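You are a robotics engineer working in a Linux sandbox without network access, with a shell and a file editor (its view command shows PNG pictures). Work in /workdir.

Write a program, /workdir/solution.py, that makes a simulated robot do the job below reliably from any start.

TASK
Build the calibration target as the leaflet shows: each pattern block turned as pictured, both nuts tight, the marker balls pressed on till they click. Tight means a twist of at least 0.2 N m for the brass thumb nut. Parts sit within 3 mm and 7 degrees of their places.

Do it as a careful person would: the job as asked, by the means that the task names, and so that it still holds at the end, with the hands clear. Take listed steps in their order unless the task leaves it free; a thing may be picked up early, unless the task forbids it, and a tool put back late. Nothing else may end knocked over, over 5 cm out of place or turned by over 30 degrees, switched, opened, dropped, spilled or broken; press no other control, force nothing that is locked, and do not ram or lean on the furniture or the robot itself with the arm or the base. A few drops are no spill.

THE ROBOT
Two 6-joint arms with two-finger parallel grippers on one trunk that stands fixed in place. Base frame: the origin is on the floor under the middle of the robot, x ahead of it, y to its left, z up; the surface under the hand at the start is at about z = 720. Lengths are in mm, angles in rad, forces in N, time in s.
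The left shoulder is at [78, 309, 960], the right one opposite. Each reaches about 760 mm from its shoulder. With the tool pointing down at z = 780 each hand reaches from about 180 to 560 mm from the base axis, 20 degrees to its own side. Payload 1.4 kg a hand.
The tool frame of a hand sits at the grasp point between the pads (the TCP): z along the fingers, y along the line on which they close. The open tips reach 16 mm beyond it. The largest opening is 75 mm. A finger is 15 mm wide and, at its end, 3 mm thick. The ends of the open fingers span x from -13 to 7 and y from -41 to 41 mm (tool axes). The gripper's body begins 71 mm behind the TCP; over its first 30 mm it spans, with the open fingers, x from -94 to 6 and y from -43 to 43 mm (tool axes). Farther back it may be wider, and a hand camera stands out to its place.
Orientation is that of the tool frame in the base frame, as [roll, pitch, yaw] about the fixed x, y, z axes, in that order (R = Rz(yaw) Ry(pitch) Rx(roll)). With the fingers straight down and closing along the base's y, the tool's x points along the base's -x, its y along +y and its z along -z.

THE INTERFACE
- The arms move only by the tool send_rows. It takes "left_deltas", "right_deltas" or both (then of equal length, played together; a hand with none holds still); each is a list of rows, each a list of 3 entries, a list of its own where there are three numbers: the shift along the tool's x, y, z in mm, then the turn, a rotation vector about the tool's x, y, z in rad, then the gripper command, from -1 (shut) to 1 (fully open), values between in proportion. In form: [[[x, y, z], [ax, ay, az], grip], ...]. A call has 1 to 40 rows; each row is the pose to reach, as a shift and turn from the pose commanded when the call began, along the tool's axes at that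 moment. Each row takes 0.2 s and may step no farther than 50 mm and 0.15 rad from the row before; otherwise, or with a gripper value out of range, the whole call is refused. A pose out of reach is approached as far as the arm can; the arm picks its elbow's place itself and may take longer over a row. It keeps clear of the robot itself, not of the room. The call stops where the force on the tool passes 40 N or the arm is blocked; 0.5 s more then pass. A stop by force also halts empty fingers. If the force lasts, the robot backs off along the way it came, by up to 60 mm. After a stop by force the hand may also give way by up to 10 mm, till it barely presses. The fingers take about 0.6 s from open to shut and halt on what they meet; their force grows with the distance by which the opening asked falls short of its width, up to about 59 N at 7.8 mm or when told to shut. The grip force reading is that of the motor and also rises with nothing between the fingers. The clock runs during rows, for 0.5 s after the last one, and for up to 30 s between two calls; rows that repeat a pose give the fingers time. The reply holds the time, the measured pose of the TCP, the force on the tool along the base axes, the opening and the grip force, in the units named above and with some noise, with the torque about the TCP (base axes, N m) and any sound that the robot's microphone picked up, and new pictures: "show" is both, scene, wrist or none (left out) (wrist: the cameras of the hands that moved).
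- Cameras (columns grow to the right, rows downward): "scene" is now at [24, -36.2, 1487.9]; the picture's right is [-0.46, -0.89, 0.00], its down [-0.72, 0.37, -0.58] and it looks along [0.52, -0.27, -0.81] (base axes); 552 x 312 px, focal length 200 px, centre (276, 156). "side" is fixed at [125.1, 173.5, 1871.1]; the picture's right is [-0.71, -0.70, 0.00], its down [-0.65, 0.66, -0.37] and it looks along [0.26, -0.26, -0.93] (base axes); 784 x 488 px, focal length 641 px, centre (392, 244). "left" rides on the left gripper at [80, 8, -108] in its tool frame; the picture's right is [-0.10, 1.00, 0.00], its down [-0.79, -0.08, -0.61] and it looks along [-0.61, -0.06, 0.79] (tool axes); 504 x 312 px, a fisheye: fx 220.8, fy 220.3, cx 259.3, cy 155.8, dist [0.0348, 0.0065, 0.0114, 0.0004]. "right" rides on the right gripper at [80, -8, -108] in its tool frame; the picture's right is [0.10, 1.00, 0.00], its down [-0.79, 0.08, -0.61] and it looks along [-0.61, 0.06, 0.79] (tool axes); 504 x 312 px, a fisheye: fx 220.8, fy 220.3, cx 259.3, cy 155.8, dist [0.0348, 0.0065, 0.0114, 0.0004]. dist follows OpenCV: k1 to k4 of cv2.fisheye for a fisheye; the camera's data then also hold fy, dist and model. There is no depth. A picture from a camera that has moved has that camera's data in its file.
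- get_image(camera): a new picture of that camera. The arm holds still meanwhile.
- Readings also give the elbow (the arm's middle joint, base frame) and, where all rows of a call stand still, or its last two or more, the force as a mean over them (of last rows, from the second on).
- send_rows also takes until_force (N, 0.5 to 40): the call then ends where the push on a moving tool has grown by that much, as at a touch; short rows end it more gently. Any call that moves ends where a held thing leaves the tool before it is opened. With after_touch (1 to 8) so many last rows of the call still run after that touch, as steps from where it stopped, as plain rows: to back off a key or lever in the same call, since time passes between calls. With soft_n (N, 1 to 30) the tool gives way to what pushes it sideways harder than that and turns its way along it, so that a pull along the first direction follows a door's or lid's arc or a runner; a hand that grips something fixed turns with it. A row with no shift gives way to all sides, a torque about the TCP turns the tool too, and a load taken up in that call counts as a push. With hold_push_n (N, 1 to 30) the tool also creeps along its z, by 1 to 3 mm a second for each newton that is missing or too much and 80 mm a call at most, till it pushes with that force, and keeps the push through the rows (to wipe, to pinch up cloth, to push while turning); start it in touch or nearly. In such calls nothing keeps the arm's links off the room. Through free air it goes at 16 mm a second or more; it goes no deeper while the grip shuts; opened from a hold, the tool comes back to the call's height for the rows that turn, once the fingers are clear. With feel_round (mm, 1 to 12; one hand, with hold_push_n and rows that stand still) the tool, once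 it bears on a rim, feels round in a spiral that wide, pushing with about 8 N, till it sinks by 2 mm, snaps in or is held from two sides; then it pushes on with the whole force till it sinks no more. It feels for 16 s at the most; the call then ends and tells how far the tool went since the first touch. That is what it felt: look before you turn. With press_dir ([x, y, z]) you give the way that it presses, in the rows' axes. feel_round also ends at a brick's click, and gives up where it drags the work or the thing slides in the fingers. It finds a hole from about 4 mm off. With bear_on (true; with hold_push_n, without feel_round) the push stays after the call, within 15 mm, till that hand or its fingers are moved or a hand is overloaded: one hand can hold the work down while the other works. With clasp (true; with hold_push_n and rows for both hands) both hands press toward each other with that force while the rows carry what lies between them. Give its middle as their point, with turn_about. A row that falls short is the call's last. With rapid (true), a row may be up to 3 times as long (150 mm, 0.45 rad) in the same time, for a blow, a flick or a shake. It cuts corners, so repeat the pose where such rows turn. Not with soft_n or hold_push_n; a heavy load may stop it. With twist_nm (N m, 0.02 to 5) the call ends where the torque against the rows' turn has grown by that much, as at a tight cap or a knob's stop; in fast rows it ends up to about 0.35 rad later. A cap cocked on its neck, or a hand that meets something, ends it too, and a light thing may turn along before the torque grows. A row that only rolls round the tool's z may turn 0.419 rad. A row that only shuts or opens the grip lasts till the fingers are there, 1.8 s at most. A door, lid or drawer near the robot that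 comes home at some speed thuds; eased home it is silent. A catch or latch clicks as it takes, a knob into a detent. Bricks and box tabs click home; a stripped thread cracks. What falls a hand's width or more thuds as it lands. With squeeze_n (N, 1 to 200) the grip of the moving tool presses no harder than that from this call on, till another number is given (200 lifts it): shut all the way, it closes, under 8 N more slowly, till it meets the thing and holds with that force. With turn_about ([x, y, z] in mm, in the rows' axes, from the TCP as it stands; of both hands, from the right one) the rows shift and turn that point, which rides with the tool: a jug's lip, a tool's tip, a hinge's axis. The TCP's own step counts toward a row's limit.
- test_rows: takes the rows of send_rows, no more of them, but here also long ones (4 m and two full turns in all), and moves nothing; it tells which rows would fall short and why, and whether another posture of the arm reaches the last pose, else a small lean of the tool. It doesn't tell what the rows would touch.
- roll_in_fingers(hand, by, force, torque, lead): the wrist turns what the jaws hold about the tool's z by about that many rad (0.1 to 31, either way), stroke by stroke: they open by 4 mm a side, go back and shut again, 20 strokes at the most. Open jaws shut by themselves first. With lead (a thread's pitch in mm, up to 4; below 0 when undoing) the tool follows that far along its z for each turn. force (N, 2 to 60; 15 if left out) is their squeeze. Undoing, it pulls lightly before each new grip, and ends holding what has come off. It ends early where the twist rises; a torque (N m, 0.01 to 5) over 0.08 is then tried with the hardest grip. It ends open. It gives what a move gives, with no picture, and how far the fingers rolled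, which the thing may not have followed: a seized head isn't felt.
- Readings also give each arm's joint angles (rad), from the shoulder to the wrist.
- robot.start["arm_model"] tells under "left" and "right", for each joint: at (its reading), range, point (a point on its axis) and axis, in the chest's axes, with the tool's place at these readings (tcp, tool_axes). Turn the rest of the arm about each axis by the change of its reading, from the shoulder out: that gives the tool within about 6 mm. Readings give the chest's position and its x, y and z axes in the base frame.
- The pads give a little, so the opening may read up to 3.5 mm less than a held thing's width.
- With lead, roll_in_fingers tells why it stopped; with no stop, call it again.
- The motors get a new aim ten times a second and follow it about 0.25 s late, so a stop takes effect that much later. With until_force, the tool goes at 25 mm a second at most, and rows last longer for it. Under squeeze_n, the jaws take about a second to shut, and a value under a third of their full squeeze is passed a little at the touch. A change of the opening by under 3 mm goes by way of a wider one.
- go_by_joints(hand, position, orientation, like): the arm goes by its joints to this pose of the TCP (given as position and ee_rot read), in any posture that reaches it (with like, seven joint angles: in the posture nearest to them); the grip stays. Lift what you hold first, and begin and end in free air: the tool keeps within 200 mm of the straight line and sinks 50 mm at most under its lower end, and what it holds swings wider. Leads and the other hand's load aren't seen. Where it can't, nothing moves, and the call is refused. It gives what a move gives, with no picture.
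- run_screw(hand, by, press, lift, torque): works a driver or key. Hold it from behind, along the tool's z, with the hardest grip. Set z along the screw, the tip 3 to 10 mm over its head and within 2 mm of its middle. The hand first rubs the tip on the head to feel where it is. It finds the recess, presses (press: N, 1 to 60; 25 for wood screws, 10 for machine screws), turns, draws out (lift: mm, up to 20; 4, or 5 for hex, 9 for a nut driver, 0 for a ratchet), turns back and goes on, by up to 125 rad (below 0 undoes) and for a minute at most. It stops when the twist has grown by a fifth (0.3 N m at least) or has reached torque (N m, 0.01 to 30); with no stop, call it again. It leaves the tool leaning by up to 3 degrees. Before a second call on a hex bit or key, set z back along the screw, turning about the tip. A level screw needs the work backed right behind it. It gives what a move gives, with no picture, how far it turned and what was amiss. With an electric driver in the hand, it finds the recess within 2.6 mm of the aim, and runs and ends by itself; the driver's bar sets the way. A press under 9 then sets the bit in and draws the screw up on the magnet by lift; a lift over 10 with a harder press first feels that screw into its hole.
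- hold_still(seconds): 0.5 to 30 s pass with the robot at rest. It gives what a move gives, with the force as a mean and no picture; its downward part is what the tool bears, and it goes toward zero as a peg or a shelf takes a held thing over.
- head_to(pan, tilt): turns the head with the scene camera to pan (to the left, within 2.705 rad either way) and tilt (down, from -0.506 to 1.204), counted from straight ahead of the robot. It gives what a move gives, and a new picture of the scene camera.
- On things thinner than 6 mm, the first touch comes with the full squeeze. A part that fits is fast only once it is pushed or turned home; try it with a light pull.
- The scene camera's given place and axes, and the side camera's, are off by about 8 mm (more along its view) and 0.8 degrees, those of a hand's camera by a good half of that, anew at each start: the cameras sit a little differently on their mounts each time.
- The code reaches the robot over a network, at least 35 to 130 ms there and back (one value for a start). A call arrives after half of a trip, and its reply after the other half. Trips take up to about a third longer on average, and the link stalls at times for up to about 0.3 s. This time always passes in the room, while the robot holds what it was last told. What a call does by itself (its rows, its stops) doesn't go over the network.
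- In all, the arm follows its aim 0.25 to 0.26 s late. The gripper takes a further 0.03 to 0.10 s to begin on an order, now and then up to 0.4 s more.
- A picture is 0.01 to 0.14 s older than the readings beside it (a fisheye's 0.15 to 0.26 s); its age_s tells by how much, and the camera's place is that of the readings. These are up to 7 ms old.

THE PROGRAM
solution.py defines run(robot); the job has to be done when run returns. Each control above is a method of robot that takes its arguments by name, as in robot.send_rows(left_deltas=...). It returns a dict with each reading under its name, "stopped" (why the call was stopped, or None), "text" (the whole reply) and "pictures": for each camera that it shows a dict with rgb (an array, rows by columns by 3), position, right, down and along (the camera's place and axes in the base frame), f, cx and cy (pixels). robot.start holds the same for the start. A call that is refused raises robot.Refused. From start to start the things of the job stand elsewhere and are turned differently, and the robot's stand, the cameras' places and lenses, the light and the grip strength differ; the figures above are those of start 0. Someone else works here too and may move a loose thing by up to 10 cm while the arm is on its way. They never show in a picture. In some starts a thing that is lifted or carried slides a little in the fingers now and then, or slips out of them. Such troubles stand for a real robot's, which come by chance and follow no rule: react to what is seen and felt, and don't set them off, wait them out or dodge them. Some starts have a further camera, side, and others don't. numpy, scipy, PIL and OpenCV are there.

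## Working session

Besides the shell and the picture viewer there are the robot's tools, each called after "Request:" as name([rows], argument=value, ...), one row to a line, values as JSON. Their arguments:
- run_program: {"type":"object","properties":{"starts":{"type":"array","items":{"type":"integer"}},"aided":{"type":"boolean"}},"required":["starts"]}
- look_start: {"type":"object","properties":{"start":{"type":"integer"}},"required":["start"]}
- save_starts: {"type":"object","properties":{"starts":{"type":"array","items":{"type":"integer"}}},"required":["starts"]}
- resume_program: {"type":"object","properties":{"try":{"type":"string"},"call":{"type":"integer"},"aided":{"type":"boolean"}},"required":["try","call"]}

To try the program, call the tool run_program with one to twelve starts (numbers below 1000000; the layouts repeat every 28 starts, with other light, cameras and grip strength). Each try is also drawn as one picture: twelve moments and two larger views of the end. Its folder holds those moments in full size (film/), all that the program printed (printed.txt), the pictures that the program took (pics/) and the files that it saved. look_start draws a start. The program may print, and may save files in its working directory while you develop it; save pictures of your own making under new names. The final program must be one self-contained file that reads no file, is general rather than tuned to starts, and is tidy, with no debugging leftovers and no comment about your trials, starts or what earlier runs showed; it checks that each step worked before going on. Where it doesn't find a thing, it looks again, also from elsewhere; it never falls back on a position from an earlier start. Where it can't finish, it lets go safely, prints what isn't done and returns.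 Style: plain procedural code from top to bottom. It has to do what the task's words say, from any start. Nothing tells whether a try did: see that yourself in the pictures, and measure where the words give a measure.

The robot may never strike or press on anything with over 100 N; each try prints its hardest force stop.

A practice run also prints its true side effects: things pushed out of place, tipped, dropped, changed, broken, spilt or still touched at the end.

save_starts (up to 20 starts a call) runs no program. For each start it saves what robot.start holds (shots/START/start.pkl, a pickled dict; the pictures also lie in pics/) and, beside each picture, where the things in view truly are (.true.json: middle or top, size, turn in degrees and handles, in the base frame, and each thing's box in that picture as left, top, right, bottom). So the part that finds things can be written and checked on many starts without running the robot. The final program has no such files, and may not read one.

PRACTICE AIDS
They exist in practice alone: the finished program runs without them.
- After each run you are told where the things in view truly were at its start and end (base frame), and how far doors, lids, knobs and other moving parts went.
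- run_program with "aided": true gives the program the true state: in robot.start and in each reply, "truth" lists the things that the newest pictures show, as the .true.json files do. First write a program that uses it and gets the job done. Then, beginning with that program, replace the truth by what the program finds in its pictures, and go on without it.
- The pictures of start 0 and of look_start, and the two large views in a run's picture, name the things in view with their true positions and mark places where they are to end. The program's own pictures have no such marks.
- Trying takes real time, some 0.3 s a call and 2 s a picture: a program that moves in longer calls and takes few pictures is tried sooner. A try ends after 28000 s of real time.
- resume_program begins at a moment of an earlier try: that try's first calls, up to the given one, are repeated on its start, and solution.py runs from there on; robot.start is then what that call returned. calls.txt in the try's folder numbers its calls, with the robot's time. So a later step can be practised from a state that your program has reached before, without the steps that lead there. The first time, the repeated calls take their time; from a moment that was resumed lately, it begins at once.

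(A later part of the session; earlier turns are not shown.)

```bash
cd /workdir && cat src/d_vis.py src/e_arm.py src/f_see.py
```

```text
# ---------------------------------------------------------------- fitting shapes to pictures

def project(view, P):
    """Pixels of points that are given in the camera's frame."""
    x, y, z = P[..., 0], P[..., 1], P[..., 2]
    if view.dist is None:
        s = 1 / np.maximum(z, 1e-3)
    else:
        r = np.maximum(np.hypot(x, y), 1e-9)
        a = np.minimum(np.arctan2(r, z), 1.5)
        k, b = view.dist, a * a
        s = a * (1 + b * (k[0] + b * (k[1] + b * (k[2] + b * k[3])))) / r
    return view.centre + view.focal * np.stack([x * s, y * s], -1)


def rays(view, uv):
    """Unit rays through pixels, in the camera's frame."""
    flat = (np.asarray(uv, float) - view.centre) / view.focal
    r = np.maximum(norm(flat), 1e-9)
    if view.dist is None:
        a = np.arctan(r)
    else:
        g = np.linspace(0, 1.5, 600)
        a = np.interp(r, g * np.polyval(np.r_[view.dist[::-1], 1], g * g), g)
    return np.concatenate([flat * (np.sin(a) / r)[..., None], np.cos(a)[..., None]], -1)


def sample(image, uv):
    flat = uv.reshape(-1, 2).astype(np.float32)
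    n = len(flat)
    flat = np.concatenate([flat, np.zeros((-n % 512 + 512, 2), np.float32)]).reshape(-1, 512, 2)
    out = cv2.remap(image, flat, None, cv2.INTER_LINEAR, borderMode=cv2.BORDER_REPLICATE)
    return out.reshape((-1,) + image.shape[2:])[:n].reshape(uv.shape[:-1] + image.shape[2:])


def make_view(picture):
    """A picture with its colours balanced on the grey table, and the mask of its usable pixels."""
    axes = Rotation.from_matrix(np.array([picture["right"], picture["down"], picture["along"]]).T)
    view = Record(pose=pose(axes.as_matrix(), picture["position"]), dist=picture.get("dist"), fingers=[], unhidden=None,
                  centre=np.array([picture["cx"], picture["cy"]]) - 0.5,
                  focal=np.array([picture["f"], picture.get("fy", picture["f"])]))
    rgb = np.asarray(picture["rgb"], np.float32)
    rows, columns = np.indices(rgb.shape[:2])
    free = (rows > 2) & (rows < rgb.shape[0] - 3) & (columns > 2) & (columns < rgb.shape[1] - 3)
    if view.dist is not None:
        across, down = (columns - view.centre[0]) / view.focal[0], (rows - view.centre[1]) / view.focal[1]
        free &= (np.hypot(across, down) < 1.18) & ((down < 0.21) | (np.abs(across) > 0.78))
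    view.free = free.astype(np.float32)
    spots = np.array(list(product(range(280, 660, 10), range(-450, 460, 10), [TABLE])))
    uv = project(view, apply(inv(view.pose), spots))
    greys = sample(rgb, uv[sample(view.free, uv) > 0.99])
    greys = greys if len(greys) > 50 else rgb[free]
    greys = greys[greys.sum(1) > 0.55 * np.percentile(greys.sum(1), 75)]
    view.image = cv2.GaussianBlur(rgb * (PALETTE[0] / np.median(greys, 0)).astype(np.float32), (0, 0), 0.6)
    return view


def fingers_in(view):
    return [(view.pose @ T, shapes) for T, shapes in view.fingers]


def visible_edges(view, T, shapes, others):
    """The edge points of a body that show in a view: places, image normals and the colours on both sides."""
    local = inv(view.pose) @ T
    eye = inv(local)[:3, 3]
    P, tangent = (np.concatenate(a) for a in zip(*[shape_edges(part, eye, view.focal[0]) for part in shapes]))
    uv = project(view, apply(local, P))
    keep = sample(view.free, uv) > 0.99
    P, tangent, uv = P[keep], tangent[keep], uv[keep]
    along = project(view, apply(local, P + 0.05 * tangent)) - uv
    normal = along[:, ::-1] * [1, -1] / np.maximum(norm(along), 1e-9)[:, None]
    probes = rays(view, (uv + np.array([-1.6, -0.15, 0.15, 1.6])[:, None, None] * normal).reshape(-1, 2))
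    depth, colour, owner = (a.reshape(4, -1) for a in cast(view.pose, [(T, shapes)] + others + fingers_in(view), probes))
    keep = (colour[0] == colour[1]) & (colour[2] == colour[3]) & (colour[1] != colour[2]) \
        & (colour[1:3].max(0, initial=0) > 1) & (depth[1:3].min(0, initial=np.inf) > norm(P - eye) - 3)
    return Record(P=P[keep], normal=normal[keep], behind=colour[1, keep], ahead=colour[2, keep],
                  outward=1.0 * (owner[1, keep] == 0) - (owner[2, keep] == 0))


def find_edges(view, uv, edges, reach):
    """Offset along each normal to the best matching colour step, and how far that step can be trusted."""
    t = np.arange(-reach - 1.0, reach + 1.01, 0.5)
    profile = sample(view.image, uv[:, None] + t[:, None] * edges.normal[:, None])
    change = PALETTE[edges.ahead] - PALETTE[edges.behind]
    axis = change - 0.75 * change.mean(1, keepdims=True)
    level = np.einsum("ntc,nc->nt", profile, axis / np.sum(axis * change, 1, keepdims=True))
    slope = level[:, 4:] - level[:, :-4] + level[:, 3:-1] - level[:, 1:-3]
    t = t[2:-2]
    peak = (slope[:, 1:-1] >= slope[:, :-2]) & (slope[:, 1:-1] > slope[:, 2:])
    score = np.where(peak, slope[:, 1:-1], 0) * (1 - 0.5 * (t[1:-1] / reach) ** 2)
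    k, n = score.argmax(1) + 1, np.arange(len(uv))
    a, b, c = slope[n, k - 1], slope[n, k], slope[n, k + 1]
    offset = t[k] + 0.25 * np.clip((a - c) / np.minimum(a - 2 * b + c, -1e-9), -1, 1)
    return offset, np.where(score.max(1) > 0, np.clip((b - 0.08) / 0.3, 0, 1), 0)


def measure_edges(view, T, shapes, others, reach):
    """For each edge point: its motion in the picture per twist of the body, its offset there, the trust in that,
    and how much it tells; pale things hardly stand out from the grey table."""
    edges = visible_edges(view, T, shapes, others)
    if not len(edges.P):
        return np.zeros((0, 7)), np.zeros(0), np.zeros(0), np.zeros(0)
    local = inv(view.pose) @ T
    Q = apply(local, edges.P)
    uv = project(view, Q)
    g = np.stack([np.sum((project(view, Q + 0.01 * local[:3, k]) - uv) * edges.normal, 1) for k in range(3)], 1) / 0.01
    telling = np.where((PALETTE[edges.ahead].min(1) > 100) & (PALETTE[edges.behind].min(1) > 100), 0.4, 1.0)
    return (np.c_[g, np.cross(edges.P, g), edges.outward], *find_edges(view, uv, edges, reach), telling)


def fit_body(views, prior, shapes, others, spread, reaches=(8, 5, 3, 2, 2), start=None):
    """Fits a body's pose to the edges in the views; spread is the prior pose's covariance, in the body's frame."""
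    T, stiff = prior if start is None else start, block_diag(np.linalg.inv(spread), 1 / 0.4 ** 2)
    for reach in reaches:
        measures = [measure_edges(view, T, shapes, others, reach) for view in views]
        J, offset, trust, telling = (np.concatenate(a) for a in zip(*measures))
        if len(J) < 6:
            return Record(pose=T, info=np.zeros((6, 6)), share=0.0, count=0, sought=0)
        back, step = np.r_[untwist(inv(T) @ prior), 0], np.zeros(7)
        for scale in (reach, reach / 2, reach / 3, reach / 4):
            weight = trust / (1 + ((offset - J @ step) / scale) ** 2) ** 2 / (0.3 * reach) ** 2
            info = J.T @ (J * weight[:, None])
            step = np.linalg.solve(info + stiff, J.T @ (weight * offset) + stiff @ back)
        T = T @ twist(step[:6])
    good = (trust > 0.2) & (np.abs(offset - J @ step) < 0.8)
    return Record(pose=T, info=info[:6, :6], share=np.average(good, weights=telling), count=good.sum(), sought=len(J))


def likely_starts(view, T, shapes, others, span, count):
    """Poses, up to span pixels from T in the picture, at which the body's edges match best."""
    edges = visible_edges(view, T, shapes, others)
    if len(edges.P) < 6:
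        return [T]
    some = slice(None, None, len(edges.P) // 300 + 1)
    change = (PALETTE[edges.ahead] - PALETTE[edges.behind])[some]
    axis = change - 0.75 * change.mean(1, keepdims=True)
    axis /= np.sum(axis * change, 1, keepdims=True)
    soft = cv2.GaussianBlur(view.image, (0, 0), 1.3)
    Q, normal = apply(inv(view.pose) @ T, edges.P[some]), edges.normal[some]
    across = np.cross(Y, Q.mean(0))
    down = np.cross(Q.mean(0), across)
    steps = np.arange(-(span // 3), span // 3 + 1) * 3 / view.focal[0]
    turns = Rotation.from_rotvec([a * across / norm(across) + b * down / norm(down)
                                  for a, b in product(steps, steps)]).as_matrix()
    uv = project(view, Q @ turns.transpose(0, 2, 1))
    rise = np.sum((sample(soft, uv + 2 * normal) - sample(soft, uv - 2 * normal)) * axis, -1)
    score = np.clip(rise, -0.5, 0.5).mean(1).reshape(len(steps), -1).astype(np.float32)
    peaks = np.flatnonzero(score >= cv2.dilate(score, np.ones((3, 3))))
    best = peaks[np.argsort(-score.ravel()[peaks])[:count]]
    return [view.pose @ pose(turns[k]) @ inv(view.pose) @ T for k in best]


# ---------------------------------------------------------------- where the hands truly are

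CAMERA_MOUNT = {"left": [80.2, 7.73, -107.3, -0.4965, -0.547, 1.6014],
                "right": [79.47, -8.01, -106.97, -0.5337, -0.4834, 1.4151]}
ARM_ERRORS = [0.015, 0.02, 0.03, 0.05, 0.05, 0.05, 0.02, 0.02, 0.03, 2, 2, 2, 0.01, 0.01, 0.01]
SLOT = {"left": slice(0, 15), "right": slice(15, 30), "plate": slice(30, 33), "rack": slice(33, 36)}
ARM_BOARD = box("black", 0, 0, 850, 895, 360, 850)
JOINT_PLAY = np.array([0.004, 0.001, 0.001, 0.002, 0.003, 0.003])
JOINT_LAG = np.array([0.004, 0.011, 0.006, 0.005, 0.0055, 0.005])
JOINT_STIFFNESS = np.array([80e3, 80e3, 80e3, 10e3, 10e3, 10e3])


def true_pose(hand, q, errors):
    """The tool's pose at joint readings q, given the joints' offsets, their sag and the tool's own offset."""
    e = errors[SLOT[hand]]
    wrist = np.sin(q[1] + q[2] + q[3])
    elbow = np.sin(q[1] + q[2] - FOREARM_BEND) + 0.3 * wrist
    sag = np.r_[0, e[6:9] * [(elbow + 1.6 * np.sin(q[1])) / 2, elbow, wrist], 0, 0]
    return forward(hand, q + e[:6] + sag) @ twist(e[9:])


def joints_for(arm, T):
    """The joint readings at which the tool truly is at T."""
    goal = backward(arm.name, T)
    q = goal.copy()
    if room_to_move(goal) > 0:
        for _ in range(2):
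            q += goal - backward(arm.name, true_pose(arm.name, q, job.errors))
    return q


def place_of(thing):
    return thing.local if thing.on is None else place_of(thing.on) @ thing.local


def put(thing, T, on=None):
    """Notes that a thing is at T and moves with what it is on."""
    thing.on, thing.local = on, T if on is None else inv(place_of(on)) @ T


def take_readings(reply):
    job.reply = reply
    for arm in job.arms.values():
        R = Rotation.from_euler("xyz", reply[arm.name + "_ee_rot"]).as_matrix()
        arm.joints = backward(arm.name, pose(R, reply[arm.name + "_position"]))
        arm.local = true_pose(arm.name, arm.joints, job.errors)
        arm.gap = reply[arm.name + "_finger_gap"]


def listen(reply):
    job.sounds += str(reply.get("heard") or "")
    return reply


def set_up(robot):
    job.robot, job.things, job.keep_off = robot, [], [(np.eye(4), [ARM_BOARD])]
    job.seats, job.astray, job.mishaps, job.sounds, job.pulls = [], [], [], "", 0
    job.errors, job.doubt = np.zeros(36), np.diag(np.r_[ARM_ERRORS, ARM_ERRORS, np.zeros(6)] ** 2)
    job.arms = {hand: Record(name=hand, on=None, mount=twist(CAMERA_MOUNT[hand]), opening=75.0,
                             load=None, parked=False, in_step=True, lead=np.zeros(6)) for hand in SIDE}
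    take_readings(robot.start)
    for arm in job.arms.values():
        arm.command = forward(arm.name, arm.joints)


# ---------------------------------------------------------------- moving

def between(A, B, share):
    turn = untwist(inv(A) @ B)
    return A @ twist(turn * share)


def relax(arm):
    """After a call that ended early, makes the measured pose the commanded one."""
    reply, arm.command = job.reply, forward(arm.name, arm.joints)
    try:
        take_readings(job.robot.go_by_joints(hand=arm.name, position=list(reply[arm.name + "_position"]),
                                             orientation=list(reply[arm.name + "_ee_rot"]),
                                             like=list(reply[arm.name + "_joint angles"])))
        arm.in_step = True
    except job.robot.Refused:
        arm.in_step = False
    dbg('RELAX', arm.in_step, show(inv(arm.command) @ forward(arm.name, arm.joints)))


def send(arm, commands, **options):
    """Plays commanded poses as rows of a fifth of a second; too long a step is split up."""
    poses, last = [], arm.command
    for T in commands:
        step = untwist(inv(last) @ T)
        n = int(max(norm(step[:3]) / 48, norm(step[3:]) / 0.14)) + 1
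        poses += [between(last, T, (k + 1) / n) for k in range(n)]
        last = T
    for first in range(0, len(poses), 40):
        steps = [untwist(inv(arm.command) @ T) for T in poses[first:first + 40]]
        rows = [[v[:3].tolist(), v[3:].tolist(), arm.opening / 37.5 - 1] for v in steps]
        take_readings(listen(job.robot.send_rows(**{arm.name + "_deltas": rows}, **options)))
        arm.command = poses[first:first + 40][-1]
        if job.reply["stopped"] or "out of reach" in job.reply["text"]:
            relax(arm)
            return False
    if not arm.in_step:
        relax(arm)
    return True


def follow(arm, postures, rest=3):
    """Runs through postures, leading each joint by the angle that its friction holds it back."""
    rows, anchor = [], arm.joints.copy()
    for q in postures:
        moved = np.abs(q - anchor) > 0.0007
        arm.lead = np.where(moved, np.sign(q - anchor), arm.lead)
        anchor = np.where(moved, q, anchor)
        rows.append(forward(arm.name, q + arm.lead * JOINT_LAG))
    return send(arm, rows + rows[-1:] * rest)


def line(arm, A, B, step):
    """Postures for a straight move, about a step apart."""
    way = untwist(inv(A) @ B)
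    n = int(max(norm(way[:3]), 300 * norm(way[3:])) / step) + 1
    return [joints_for(arm, between(A, B, (k + 1) / n)) for k in range(n)]


def glide(arm, T, step=10.0, rest=3):
    must(follow(arm, line(arm, arm.local, T, step), rest), f"the {arm.name} hand was stopped")


def come_down(arm, T):
    """Lowers the tool to T while it rights itself a little, so that each joint always arrives from the same side."""
    lean = twist(np.r_[0, 0, 0, rz(bearing(arm.name, T[:3, 3])) @ X * 0.04])
    above = pose((lean @ T)[:3, :3], T[:3, 3] + Z * 20)
    must(follow(arm, line(arm, arm.local, above, 6) + line(arm, above, T, 3.5)), f"the {arm.name} hand was stopped")


def give(arm, q, force):
    """By how much the command must lead the soft joints for the tool to press with a force."""
    return slopes(lambda x: true_pose(arm.name, x, job.errors)[:3, 3], q).T @ force / JOINT_STIFFNESS


def nudge(arm, way, push=0.0):
    """A small move that keeps the command's lead over the joints, and adds so much to the push straight down."""
    T = forward(arm.name, backward(arm.name, shift(way) @ arm.command) + give(arm, arm.joints, -Z * push))
    shares = np.linspace(0, 1, int(norm((T - arm.command)[:3, 3]) / 2) + 2)[1:]
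    must(send(arm, [between(arm.command, T, share) for share in shares] + [T] * 3), f"the {arm.name} hand was stopped")


def ease(arm):
    """Stops pressing."""
    send(arm, [forward(arm.name, arm.joints)])


def set_fingers(arm, opening, **options):
    arm.opening = float(np.clip(opening, 0, 75))
    send(arm, [arm.command], **options)


# ---------------------------------------------------------------- looking

def look(arm):
    view = make_view(listen(job.robot.get_image(camera=arm.name))["pictures"][arm.name])
    view.arm, view.joints, view.gap = arm, arm.joints, arm.gap
    return locate(view)


def locate(view):
    """Gives a hand's view its pose, as the arm's errors are now estimated."""
    view.pose = true_pose(view.arm.name, view.joints, job.errors) @ view.arm.mount
    view.fingers = finger_bodies(inv(view.arm.mount), view.gap)
    return view


def bodies_but(*left_out):
    return [(place_of(t), t.shapes) for t in job.things
            if t.local is not None and not any(t is other for other in left_out)]


def calibrate_mount(arm, views):
    """Finds the camera's place on the hand from the outlines of the open fingers."""
    shapes = [part for side in FINGERS for part in moved_shapes(FINGERS[side], Y * side * arm.gap / 2)]
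    nominal = twist(CAMERA_MOUNT[arm.name])
    views = [Record(**{**vars(view), "pose": nominal, "fingers": []}) for view in views]
    fit = fit_body(views, np.eye(4), shapes, [], np.diag([4, 4, 4, 0.005, 0.005, 0.005]) ** 2, (18, 12, 8, 5, 3, 2, 2))
    arm.mount = inv(fit.pose) @ nominal


def sighting(view, thing, errors, play=0.0):
    """The plate's or rack's pose in a camera's frame, as the estimated errors have it."""
    camera = true_pose(view.arm.name, view.joints + play, errors) @ view.arm.mount
    return inv(camera) @ on_table(*errors[SLOT[thing.kind]])


def sighting_doubt(view, thing, seen):
    """A sighting's miss, its Jacobian by the estimated errors, and its covariance from the joints' play."""
    H = slopes(lambda e: untwist(inv(seen) @ sighting(view, thing, e)), job.errors)
    G = slopes(lambda play: untwist(inv(seen) @ sighting(view, thing, job.errors, play)), np.zeros(6)) * JOINT_PLAY
    return untwist(inv(seen) @ sighting(view, thing, job.errors)), H, G @ G.T + np.diag([0.3] * 3 + [0.001] * 3) ** 2


def loosen(thing, distance, turn):
    """Allows for the plate or rack having moved."""
    slot = SLOT[thing.kind]
    job.doubt[slot, slot] += np.diag([distance, distance, turn]) ** 2


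def learn_from(view, thing, fit):
    """Kalman update of the arm's errors and the landmark's place."""
    seen = inv(view.pose) @ fit.pose
    miss, H, noise = sighting_doubt(view, thing, seen)
    total = H @ job.doubt @ H.T + noise + 2 * np.linalg.inv(fit.info + 1e-6 * np.eye(6))
    gain = job.doubt @ H.T @ np.linalg.inv(total)
    job.errors = job.errors - gain @ miss
    job.doubt = job.doubt - gain @ total @ gain.T
    take_readings(job.reply)
    fit.pose = locate(view).pose @ seen


def best_fit(view, prior, shapes, others, spread):
    """Fits a body from as many first guesses as the prior's spread calls for."""
    span = np.sqrt(np.trace(spread[:3, :3])) / norm((prior - view.pose)[:3, 3]) * view.focal[0]
    starts = likely_starts(view, prior, shapes, others, int(min(span, 60)), 4) if span > 9 else []
    return max((fit_body([view], prior, shapes, others, spread, start=T) for T in [prior] + starts),
               key=lambda fit: fit.count * fit.share)


def see_landmark(view, thing, learn=True, slack=0.0):
    """Fits the plate, or the rack with what stands in it, near where it is expected, give or take the slack.
    Tells whether it is there, or None if too little of it would show."""
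    seen = sighting(view, thing, job.errors)
    _, H, noise = sighting_doubt(view, thing, seen)
    spread = 4 * (H @ job.doubt @ H.T + noise) + np.diag(slack * np.array([1, 1, 0.3, 0.001, 0.001, 0.005])) ** 2
    riders = [t for t in job.things if t.on is thing and thing.kind == "rack"]
    shapes = thing.shapes + [part for t in riders for part in moved_shapes(t.shapes, t.local[:3, 3])]
    fit = best_fit(view, locate(view).pose @ seen, shapes, bodies_but(thing, *riders), spread)
    dbg('   ', thing.kind, '%.2f/%d' % (fit.share, fit.count), show(fit.pose), slack or '')
    if fit.share < 0.63 or fit.count < 60:
        return False if fit.sought > 100 else None
    if learn:
        loosen(thing, slack, slack / 200)
        learn_from(view, thing, fit)
    put(thing, fit.pose)
    return True


def note_landmark(thing, T, distance, turn):
    job.errors[SLOT[thing.kind]] = [*T[:2, 3], yaw_of(T)]
    loosen(thing, distance, turn)
    put(thing, on_table(*job.errors[SLOT[thing.kind]]))


def new_thing(kind, colour):
    shapes = {"plate": plate_shapes, "rack": rack_shapes}[kind]() if kind in SLOT else part_shapes(kind, colour)
    job.things.append(Record(kind=kind, colour=colour, shapes=shapes, footprint=cloud(shapes[:1], 12),
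                             on=None, local=None, last=None, upright=True))
    return job.things[-1]


# How far a part may be from where it is expected: shifts along, then turns about two level axes and the vertical.
STANDING = np.array([6, 6, 2, 0.006, 0.006, 0.12])
SEATED = np.array([1, 1, 0.3, 0.002, 0.002, 0.02])
GRIPPED = np.array([1.5, 1, 1.5, 0.01, 0.01, 0.05])
RESTING = np.array([0.4, 0.4, 3, 0.03, 0.03, 0.02])
HELD = np.array([0.6, 1, 1, 0.02, 0.012, 0.02])
SLID = np.array([2, 1, 4, 0.02, 0.1, 0.03])
HELD_OUT = np.array([8, 8, 8, 0.04, 0.04, 0.04])
FALLEN = np.array([3, 3, 3, 0.1, 0.1, 0.1])


def see_part(view, thing, prior, sizes, about=None):
    about = shift(prior[:3, 3]) if about is None else about
    fit = best_fit(view, prior, thing.shapes, bodies_but(thing), spread_about(about, prior, sizes))
    dbg('   ', thing.kind, '%.2f/%d' % (fit.share, fit.count), show(inv(about) @ fit.pose @ inv(prior) @ about))
    fit.good, fit.gone = fit.share > 0.5 and fit.count > 12, fit.share < 0.3 and fit.sought > 20
    return fit
```

```bash
cd /workdir && cat src/g_find.py src/g_g_fallen.py src/i_survey.py
```

```text
# ---------------------------------------------------------------- searching the table

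CELL = 2.0
WHOLE_TABLE = (150, 880, -660, 660)


def hue_and_strength(rgb):
    a, b = rgb[..., 0] - (rgb[..., 1] + rgb[..., 2]) / 2, (rgb[..., 1] - rgb[..., 2]) * 0.866
    return np.arctan2(b, a), np.hypot(a, b) / (rgb.max(-1) + 15)


def likeness(view, colour):
    """How much each pixel looks like a colour, from 0 to 1."""
    hue, strength = hue_and_strength(view.image)
    own_hue, own_strength = hue_and_strength(np.array(COLOURS[colour], float))
    light = view.image.max(-1)
    if own_strength > 0.2:
        like = np.clip(2.5 * strength / own_strength - 0.5, 0, 1) * np.exp(-(wrap(hue - own_hue) / 0.3) ** 4)
        like *= np.clip(4 * light / (cv2.dilate(like * light, np.ones((13, 13))) + 1) - 1, 0, 1)
    else:
        around = cv2.medianBlur(np.where(light < 60, 128, light.clip(0, 255))[::4, ::4].astype(np.uint8), 17)
        ratio = light / np.clip(cv2.resize(around, light.shape[::-1]), 85, 255)
        like = np.clip((0.8 - ratio) / 0.3 if colour == "black" else (ratio - 1.04) / 0.15, 0, 1)
        like *= np.clip((0.45 - strength) / 0.2, 0, 1)
    return like.astype(np.float32)


def unhidden(view):
    """The mask of a view's usable pixels that the fingers don't hide."""
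    if view.unhidden is not None:
        return view.unhidden
    rows, columns = view.free.shape
    grid = np.stack(np.meshgrid(np.arange(0, columns, 4), np.arange(0, rows, 4)), -1) + 1.5
    hidden = cast(view.pose, fingers_in(view), rays(view, grid.reshape(-1, 2)))[1].reshape(grid.shape[:2]) > 1
    view.unhidden = view.free * (1 - cv2.resize(cv2.dilate(hidden.astype(np.float32), np.ones((3, 3))), (columns, rows)))
    return view.unhidden


def table_map(views, colours, height, area):
    """The colours that the views show at a height over the table, as seen from straight above."""
    cells = np.stack(np.meshgrid(np.arange(*area[:2], CELL), np.arange(*area[2:], CELL), indexing="ij"), -1)
    points = np.dstack([cells, np.full(cells.shape[:2], TABLE + height)])
    total, weights = np.zeros((len(colours),) + cells.shape[:2]), 0.02
    for view in views:
        Q = apply(inv(view.pose), points)
        uv = project(view, Q)
        weight = sample(unhidden(view), uv) * (300 / norm(Q)) ** 3
        total += [weight * sample(likeness(view, colour), uv) for colour in colours]
        weights = weights + weight
    return cells, (total / weights).astype(np.float32)


def stamp(shapes, lying):
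    """A body seen from above: its colours, a kernel for each, and the height of what shows."""
    n = int(max(norm(apply(lying, part.centre)[:2]) + part.radius for part in shapes) / CELL) + 5
    span = np.arange(-n, n + 1) * CELL
    ways = np.array(list(product(span, span, [-1e4])))
    depth, colour, _ = cast(shift(Z * 1e4), [(lying, shapes)], ways / norm(ways)[:, None])
    height = 1e4 - np.median(depth[colour > 1])
    colour = colour.reshape(len(span), -1)
    near = cv2.dilate((colour > 1).astype(np.uint8), cv2.getStructuringElement(cv2.MORPH_ELLIPSE, (11, 11)))
    shown = [k for k in np.unique(colour) if k > 1 and (colour == k).sum() > 0.14 * (colour > 1).sum()]
    kernels = [(colour == k) - near * (colour == k).sum() / near.sum() for k in shown]
    return [NAMES[k] for k in shown], [(k / np.sum(k * k)).astype(np.float32) for k in kernels], height


def candidates(views, shapes, yaws, area=WHOLE_TABLE, lying=np.eye(4), blur=1.0):
    """Scores and poses on the table at which the views look like a body, the best first."""
    colours, kernels, height = stamp(shapes, lying)
    cells, maps = table_map(views, colours, height, area)
    maps = [cv2.GaussianBlur(m, (0, 0), blur) for m in maps]
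    best, best_yaw = np.zeros_like(maps[0]), np.zeros_like(maps[0])
    for yaw in yaws:
        turn = cv2.getRotationMatrix2D((len(kernels[0]) // 2,) * 2, np.degrees(yaw), 1)
        scores = [cv2.filter2D(m, -1, cv2.warpAffine(k, turn, k.shape), borderType=cv2.BORDER_CONSTANT)
                  for m, k in zip(maps, kernels)]
        score = np.maximum(scores, 0).prod(0) ** (1 / len(scores))
        best_yaw[score > best] = yaw
        best = np.maximum(best, score)
    peaks = np.argwhere((best >= cv2.dilate(best, np.ones((11, 11)))) & (best > 0.04))
    found = [(best[i, j], on_table(*cells[i, j], best_yaw[i, j]) @ lying) for i, j in peaks]
    return sorted(found, key=lambda entry: -entry[0])


def square(T, half):
    x, y = T[:2, 3]
    return x - half, x + half, y - half, y + half


def nearest_views(views, T, count):
    """The nearest of the views that show a place."""
    showing = [view for view in views if sample(unhidden(view), project(view, apply(inv(view.pose), [T[:3, 3]])))[0] > 0.9]
    return sorted(showing, key=lambda view: norm((view.pose - T)[:3, 3]))[:count]


def search(views, thing, area=WHOLE_TABLE):
    """Looks for a part that stands on the table and notes where it is."""
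    kind, taken, found = KINDS[thing.kind], relief(bodies_but(thing), 1), []
    yaws = np.arange(0, 2 * np.pi / kind.alike - 0.01, 6 / thing.shapes[0].radius)
    free = [(score, T) for score, T in candidates(views, thing.shapes, yaws, area) if headroom(taken, T, [Z]) > 0]
    for score, T in free[:3]:
        fits = [see_part(view, thing, T, STANDING) for view in nearest_views(views, shift(Z * 12) @ T, 2)]
        if fits and np.mean([fit.share for fit in fits]) > 0.55 and all(headroom(taken, fit.pose, [Z * 8]) > 0 for fit in fits):
            found.append((score * np.mean([fit.share for fit in fits]), max(fits, key=lambda fit: fit.share).pose))
    if found:
        put(thing, settled(max(found, key=lambda entry: entry[0])[1]))
    dbg('search', thing.kind, thing.colour, [round(float(a), 2) for a, _ in found], found and show(thing.local))
    return bool(found)


# ---------------------------------------------------------------- finding a fallen part

DIRECTIONS = np.array([rz(2.4 * k) @ ry(np.arccos(1 - (k + 0.5) / 200)) for k in range(400)])
QUARTER_TURNS = Rotation.create_group("O").as_matrix()


def resemblance(view, colour):
    """Like likeness, but allowing that pale things look grey in the shade and that steel glints."""
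    if colour not in ("table", "plate", "white", "pearl", "steel"):
        return likeness(view, colour)
    plain = np.clip((0.45 - hue_and_strength(view.image)[1]) / 0.2, 0, 1) * (1 - likeness(view, "black"))
    if colour == "steel":
        light = view.image.min(-1)
        return plain * np.clip(0.8 + cv2.morphologyEx(light, cv2.MORPH_TOPHAT, np.ones((5, 5))) / 25, 0, 2)
    bright = likeness(view, "white")
    return plain * (1 - 0.75 * bright if colour in ("table", "plate") else 0.8 + 0.2 * bright)


def evidence(view, shapes):
    """For each pixel, how much better each colour explains it than the known things do, and how far these are."""
    pixels = np.indices(view.free.shape)[::-1].reshape(2, -1).T
    depth, known, _ = cast(view.pose, bodies_but() + fingers_in(view), rays(view, pixels))
    known = known.reshape(view.free.shape)
    explained = np.max([cv2.dilate(np.float32(known == k), np.ones((5, 5))) * resemblance(view, NAMES[k])
                        for k in np.unique(known)], 0)
    gains = np.zeros((len(NAMES),) + known.shape, np.float32)
    for k in {part.colour for part in shapes}:
        gains[k] = view.free * (resemblance(view, "steel" if NAMES[k] == "plate" else NAMES[k]) - explained)
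        if NAMES[k] == "pearl":
            gains[k] -= cv2.GaussianBlur(gains[k].clip(0), (0, 0), 14)
    floor = relief([(place_of(base), base.shapes[:1]) for base in (job.plate, job.rack)], 1)
    return Record(view=view, gains=gains, depth=depth.reshape(known.shape), floor=floor)


def silhouette(shapes, direction, count):
    """Points spread over what shows of a body from a direction, their colours, and the area that each stands for."""
    local = corners_of(shapes) @ direction
    low, size = local.min(0), np.ptp(local, axis=0)
    spots = low + size * (np.arange(8 * count)[:, None] * [0.7548777, 0.5698403, 0] % 1) - Z * 1e4
    camera, ways = pose(direction, direction @ Z * 1e4), spots / norm(spots)[:, None]
    depth, colour, owner = cast(camera, [(np.eye(4), shapes)], ways)
    hits = np.resize(np.flatnonzero(owner == 0), count)
    return apply(camera, ways[hits] * depth[hits, None]), colour[hits], size[0] * size[1] * np.mean(owner == 0)


def gain_at(clue, P, colours):
    """What a view says for points of these colours; nothing for those that it can't show."""
    Q = apply(inv(clue.view.pose), P)
    u, v = np.moveaxis(np.clip(project(clue.view, Q).round().astype(int), 0, np.array(clue.depth.shape[::-1]) - 1), -1, 0)
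    return np.where(clearances(clue.floor, P) < -3, -1, clue.gains[colours, v, u] * (norm(Q) < clue.depth[v, u] + 2))


def anneal(clues, shapes, ground, near, reach):
    """Poses of its middle, near a place, in which a body explains the views' colours, by a random search that narrows down."""
    random, middle = np.random.default_rng(len(clues)), shapes[0].centre
    points, colours, areas = map(np.array, zip(*[silhouette(shapes, direction, 80) for direction in DIRECTIONS]))

    def merit(R, p):
        sides = [(np.einsum("nij,ni->nj", R, clue.view.pose[:3, 3] - p) @ DIRECTIONS[:, :, 2].T).argmax(1) for clue in clues]
        return sum(areas[k] * gain_at(clue, (points[k] - middle) @ R.transpose(0, 2, 1) + p[:, None], colours[k]).mean(1)
                   for clue, k in zip(clues, sides))

    spots = [*near[:2], TABLE] + random.uniform([-reach, -reach, 0], [reach, reach, 140], (400000, 3))
    spots = spots[clearances(ground, spots) < 25]
    odds = np.maximum(sum(gain_at(clue, spots, shapes[0].colour) for clue in clues), 0.01) ** 6
    p = random.choice(spots, 120, p=odds / odds.sum())
    R = Rotation.random(len(p), random).as_matrix()
    for spread in np.geomspace(8, 0.4, 24):
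        steps = random.normal(0, spread, (2, len(p), 20, 3)) * np.linspace(0, 1, 20)[:, None]
        turns = Rotation.from_rotvec(steps[0].reshape(-1, 3) / 12).as_matrix().reshape(len(p), 20, 3, 3)
        turns[:, 1:5] = turns[:, 1:5] @ random.choice(QUARTER_TURNS, (len(p), 4))
        R, p = (R[:, None] @ turns).reshape(-1, 3, 3), (p[:, None] + steps[1]).reshape(-1, 3)
        merits = merit(R, p)
        best = merits.reshape(-1, 20).argmax(1) + np.arange(0, len(p), 20)
        best = best[np.argsort(-merits[best])[:len(best) - 4]]
        R, p = R[best], p[best]
    return [pose(*best) for best in zip(R, p)]


def explains(clue, shapes, T):
    """The area over which a body at T explains a view, less that where it contradicts it."""
    eye = (inv(T) @ clue.view.pose)[:3, 3] - shapes[0].centre
    points, colours, area = silhouette(shapes, rz(np.arctan2(eye[1], eye[0])) @ ry(np.arccos(eye[2] / norm(eye))), 1500)
    return area * gain_at(clue, apply(T, points), colours).mean()


def search_fallen(views, thing, near, reach):
    """Looks for a lost part that may lie any way up and on anything, and notes where it is."""
    if len(views) < 2:
        return False
    model, others = Record(kind=thing.kind, shapes=thing.shapes + MARKS.get(thing.kind, [])), bodies_but()
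    clues, middle, starts, found = [evidence(view, model.shapes) for view in views], shift(model.shapes[0].centre), [], []
    for T in anneal(clues, model.shapes, relief(others, 12), near, reach):
        if len(starts) < 8 and all(norm(apply(T - other, Z * 30)) > 6 for other in starts):
            starts.append(T)
    guesses = [(T @ pose(rx(flip)), FALLEN, 1) for T in starts for flip in (0, np.pi)]
    for T, sizes, odds in guesses + [(pose(rz(yaw_of(T)), T[:3, 3]), STANDING, 1.04) for T in starts]:
        T = fit_body(views, T @ inv(middle), model.shapes, others, spread_about(T, T @ inv(middle), sizes), (4, 3, 3)).pose
        fits = [see_part(view, model, T, SEATED) for view in views]
        share = np.average([fit.share for fit in fits], weights=[fit.sought + 1 for fit in fits])
        area = sum(explains(clue, model.shapes, fit.pose) for clue, fit in zip(clues, fits))
        if share > 0.55 and area > 100:
            found.append((area * (0.5 + share) * odds, T))
    dbg('fallen', thing.kind, *['%.0f/%.0f' % (m, np.degrees(lean_of(T))) for m, T in sorted(found, key=lambda f: -f[0])[:8]], found and show(max(found, key=lambda f: f[0])[1] @ middle)[:3])
    if found:
        T = max(found, key=lambda entry: entry[0])[1]
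        put(thing, resting(thing, T @ pose(rz(np.arctan2(T[2, 1], T[2, 0]))) if KINDS[thing.kind].alike > 4 else T))
    return bool(found)


def resting(thing, T):
    """A part's pose, made to lie exactly on the table or on the plate's deck if it nearly does."""
    flats = (shift(Z * floor) @ settled(T @ inv(lie)) @ lie for floor in (0, DECK) for lie in sum(ways_to_lie(thing), []))
    return next((flat for flat in flats if np.abs(apply(T - flat, corners_of(thing.shapes))).max() < 6), T)




# ---------------------------------------------------------------- finding the kit

TOUR = [(220, 940, -0.1, 0, 0), (420, 910, -0.1, 0, 0.15), (430, 900, 0.2, 0.9, 0.15), (540, 900, 0.4, 0.8, 0.5),
        (520, 900, 0.5, 0, 0.5), (510, 900, 0.6, -0.9, 0.4), (400, 900, 0.5, 0, 0.1), (280, 910, 0.7, 0, 0)]
SECOND_TOUR = [(240, 920, 0.5, 0.7, -0.1), (400, 920, 0.7, 0, 0.15), (500, 920, 0.2, -0.2, 0.4),
               (480, 920, -0.15, 0.3, 0.3), (330, 920, -0.2, 0, 0)]


def tour(stations):
    """Views from both hands at a row of lookouts."""
    views = []
    for arm, station in product(job.arms.values(), stations):
        travel(arm, lookout(arm, *station))
        views.append(look(arm))
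    return views


def head_view(pan, tilt):
    for arm in job.arms.values():
        park(arm)
    return make_view(job.robot.head_to(pan=pan, tilt=tilt)["pictures"]["scene"])


def find_landmark(thing, overviews, views):
    """Picks out the plate or rack in the overviews and confirms it in the hands' views, which calibrates the arms."""
    before = job.errors.copy(), job.doubt.copy(), thing.local
    for _, T in candidates(overviews, thing.shapes, np.radians(range(-90, 90, 5)))[:3]:
        note_landmark(thing, T, *((12, 0.03) if thing is job.plate else (20, 0.06)))
        order = sorted(views, key=lambda view: -len(visible_edges(locate(view), T, thing.shapes, []).P))[:12]
        missed = [view for view in order if not see_landmark(view, thing)]
        missed = [view for view in missed if not see_landmark(view, thing)]
        if len(order) - len(missed) >= (5 if thing is job.plate else 3):
            note_landmark(thing, on_table(*job.errors[SLOT[thing.kind]]), 0, 0)
            return True
        job.errors, job.doubt, thing.local = before[0].copy(), before[1].copy(), before[2]
    return False


def regain(thing, overview=None, views=None):
    """Finds the plate or rack wherever it lies."""
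    overview, views = overview or head_view(0.0, 1.05), views or tour(TOUR)
    if not (find_landmark(thing, [overview], views) or find_landmark(thing, [head_view(0.3, 0.85)], views)
            or find_landmark(thing, views, views)):
        raise Setback(f"the {thing.kind} isn't to be found")


def read_rack(views):
    """Notes the balls in the rack and which post stands in which holder."""
    slots = [place_of(job.rack) @ shift([0, k * RACK_PITCH, RACK_TOP]) for k in range(-2, 3)]
    posts = [new_thing("post", colour) for colour, _, _ in SOCKETS]
    match = np.zeros((len(slots), len(posts)))
    for (i, slot), (j, post) in product(enumerate(slots), enumerate(posts)):
        T = slot @ shift(X * RACK_ROW)
        match[i, j] = sum(see_part(view, post, T, SEATED).share for view in nearest_views(views, T @ shift(Z * 40), 4))
    dbg('rack', (match * 10).round().tolist())
    for i, j in zip(*linear_sum_assignment(-match)):
        put(posts[j], slots[i] @ shift(X * RACK_ROW), job.rack)
        put(new_thing("ball", "pearl"), slots[i] @ shift(-X * RACK_ROW), job.rack)


def find_kit():
    """Finds the plate, the rack and the loose parts."""
    overview, views = head_view(0.0, 1.05), tour(TOUR)
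    for arm in job.arms.values():
        calibrate_mount(arm, [view for view in views if view.arm is arm][1:7:2])
    job.plate, job.rack = new_thing("plate", "plate"), new_thing("rack", "wood")
    for thing in (job.plate, job.rack):
        regain(thing, overview, views)
    job.keep_off.append((place_of(job.plate), LEAFLET))
    views = [locate(view) for view in views]
    read_rack(views)
    seats = [seat for seat in leaflet_steps() if seat.kind not in ("post", "ball")]
    seats.sort(key=lambda seat: (["bar", "block", "level", "nut"].index(seat.kind), seat.colour == "white"))
    missing = [thing for thing in [new_thing(seat.kind, seat.colour) for seat in seats] if not search(views, thing)]
    if missing:
        views = tour(SECOND_TOUR)
        for thing in missing:
            search(views, thing)
    covered = np.concatenate([apply(T, corners_of(shapes)) for T, shapes in bodies_but()])
    job.kit_span = covered[:, 1].min(), covered[:, 1].max()


def close_views(p):
    """Slanting views of a place from nearby and from several sides."""
    arm = min(job.arms.values(), key=lambda arm: reach_of(arm.name, shift(p)))
    arm.opening, heights, views = 75.0, relief(bodies_but(), 18), []
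    for turn in (-1.3, 0, 1.3):
        tools = [tool_pose([*p[:2], TABLE + 20], bearing(arm.name, p) + turn * share, tilt)
                 @ shift(-arm.mount[:3, 3] - ry(-0.38) @ Z * distance)
                 for share, distance, tilt in product((1, 0.6, 0.3), (190, 230, 280, 330), (0.4, 0.2, 0.6, 0))]
        clear = (T for T in tools if strain(arm, T) < 3 and headroom(heights, T, np.r_[finger_cloud(75), HAND_CLOUD]) > 30)
        for tool in islice(clear, 1):
            travel(arm, tool)
            views.append(look_round(arm))
            see_neighbours(views[-1], shift(p))
    return views


def lose(thing, upright):
    """Notes that a part isn't where it was, and whether it can be trusted to be still upright."""
    thing.last, thing.on, thing.local, thing.upright = place_of(thing), None, None, thing.upright and upright


def search_near(thing):
    """Looks for a lost part round its last place. One that may have tumbled is viewed again where it has got to."""
    p = apply(thing.last, thing.shapes[0].centre)
    views = close_views(p)
    if thing.upright and views and search(views, thing, square(thing.last, 200)):
        return True
    if not search_fallen(views, thing, p, 160):
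        return False
    found = apply(thing.local, thing.shapes[0].centre)
    if norm((found - p)[:2]) < 40:
        return True
    lose(thing, False)
    return search_fallen((close_views(found) + views)[:4], thing, found, 30)


def search_table(thing, stations):
    views = tour(stations)
    if not (search(views, thing) or search_fallen(views, thing, [450, 0], 600)):
        return False
    if not thing.upright or lean_of(thing.local) > 0.3:
        lose(thing, False)
        if not search_near(thing):
            put(thing, thing.last)
    return True


def find_again(seat):
    """Looks for a part that has gone: first round the place where it was last, then over the whole table.
    It may have dropped into its seat."""
    thing, kind = seat.part, KINDS[seat.kind]
    must(thing.last is not None and search_near(thing) or search_table(thing, SECOND_TOUR) or search_table(thing, TOUR),
         f"the {thing.colour} {thing.kind} isn't to be found")
    local, middle = inv(place_of(seat)) @ thing.local, thing.shapes[0].centre
    thing.upright = lean_of(local) < 0.3
    off = norm(apply(local, middle) - middle - Z * kind.rest) + 12 * lean_of(local)
    dbg('FOUND', thing.kind, show(thing.local), 'off', round(off, 1))
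    if off < 4.5 and abs(wrap(kind.alike * yaw_of(local))) < 0.2 * kind.alike:
        put(thing, place_of(seat), job.plate)
        seat.filled = thing.kind != "ball" or clicked()


def clicked():
    """Whether the last that was heard of a ball is that it snapped on."""
    return job.sounds.rfind("snap") > job.sounds.rfind("pop")
```

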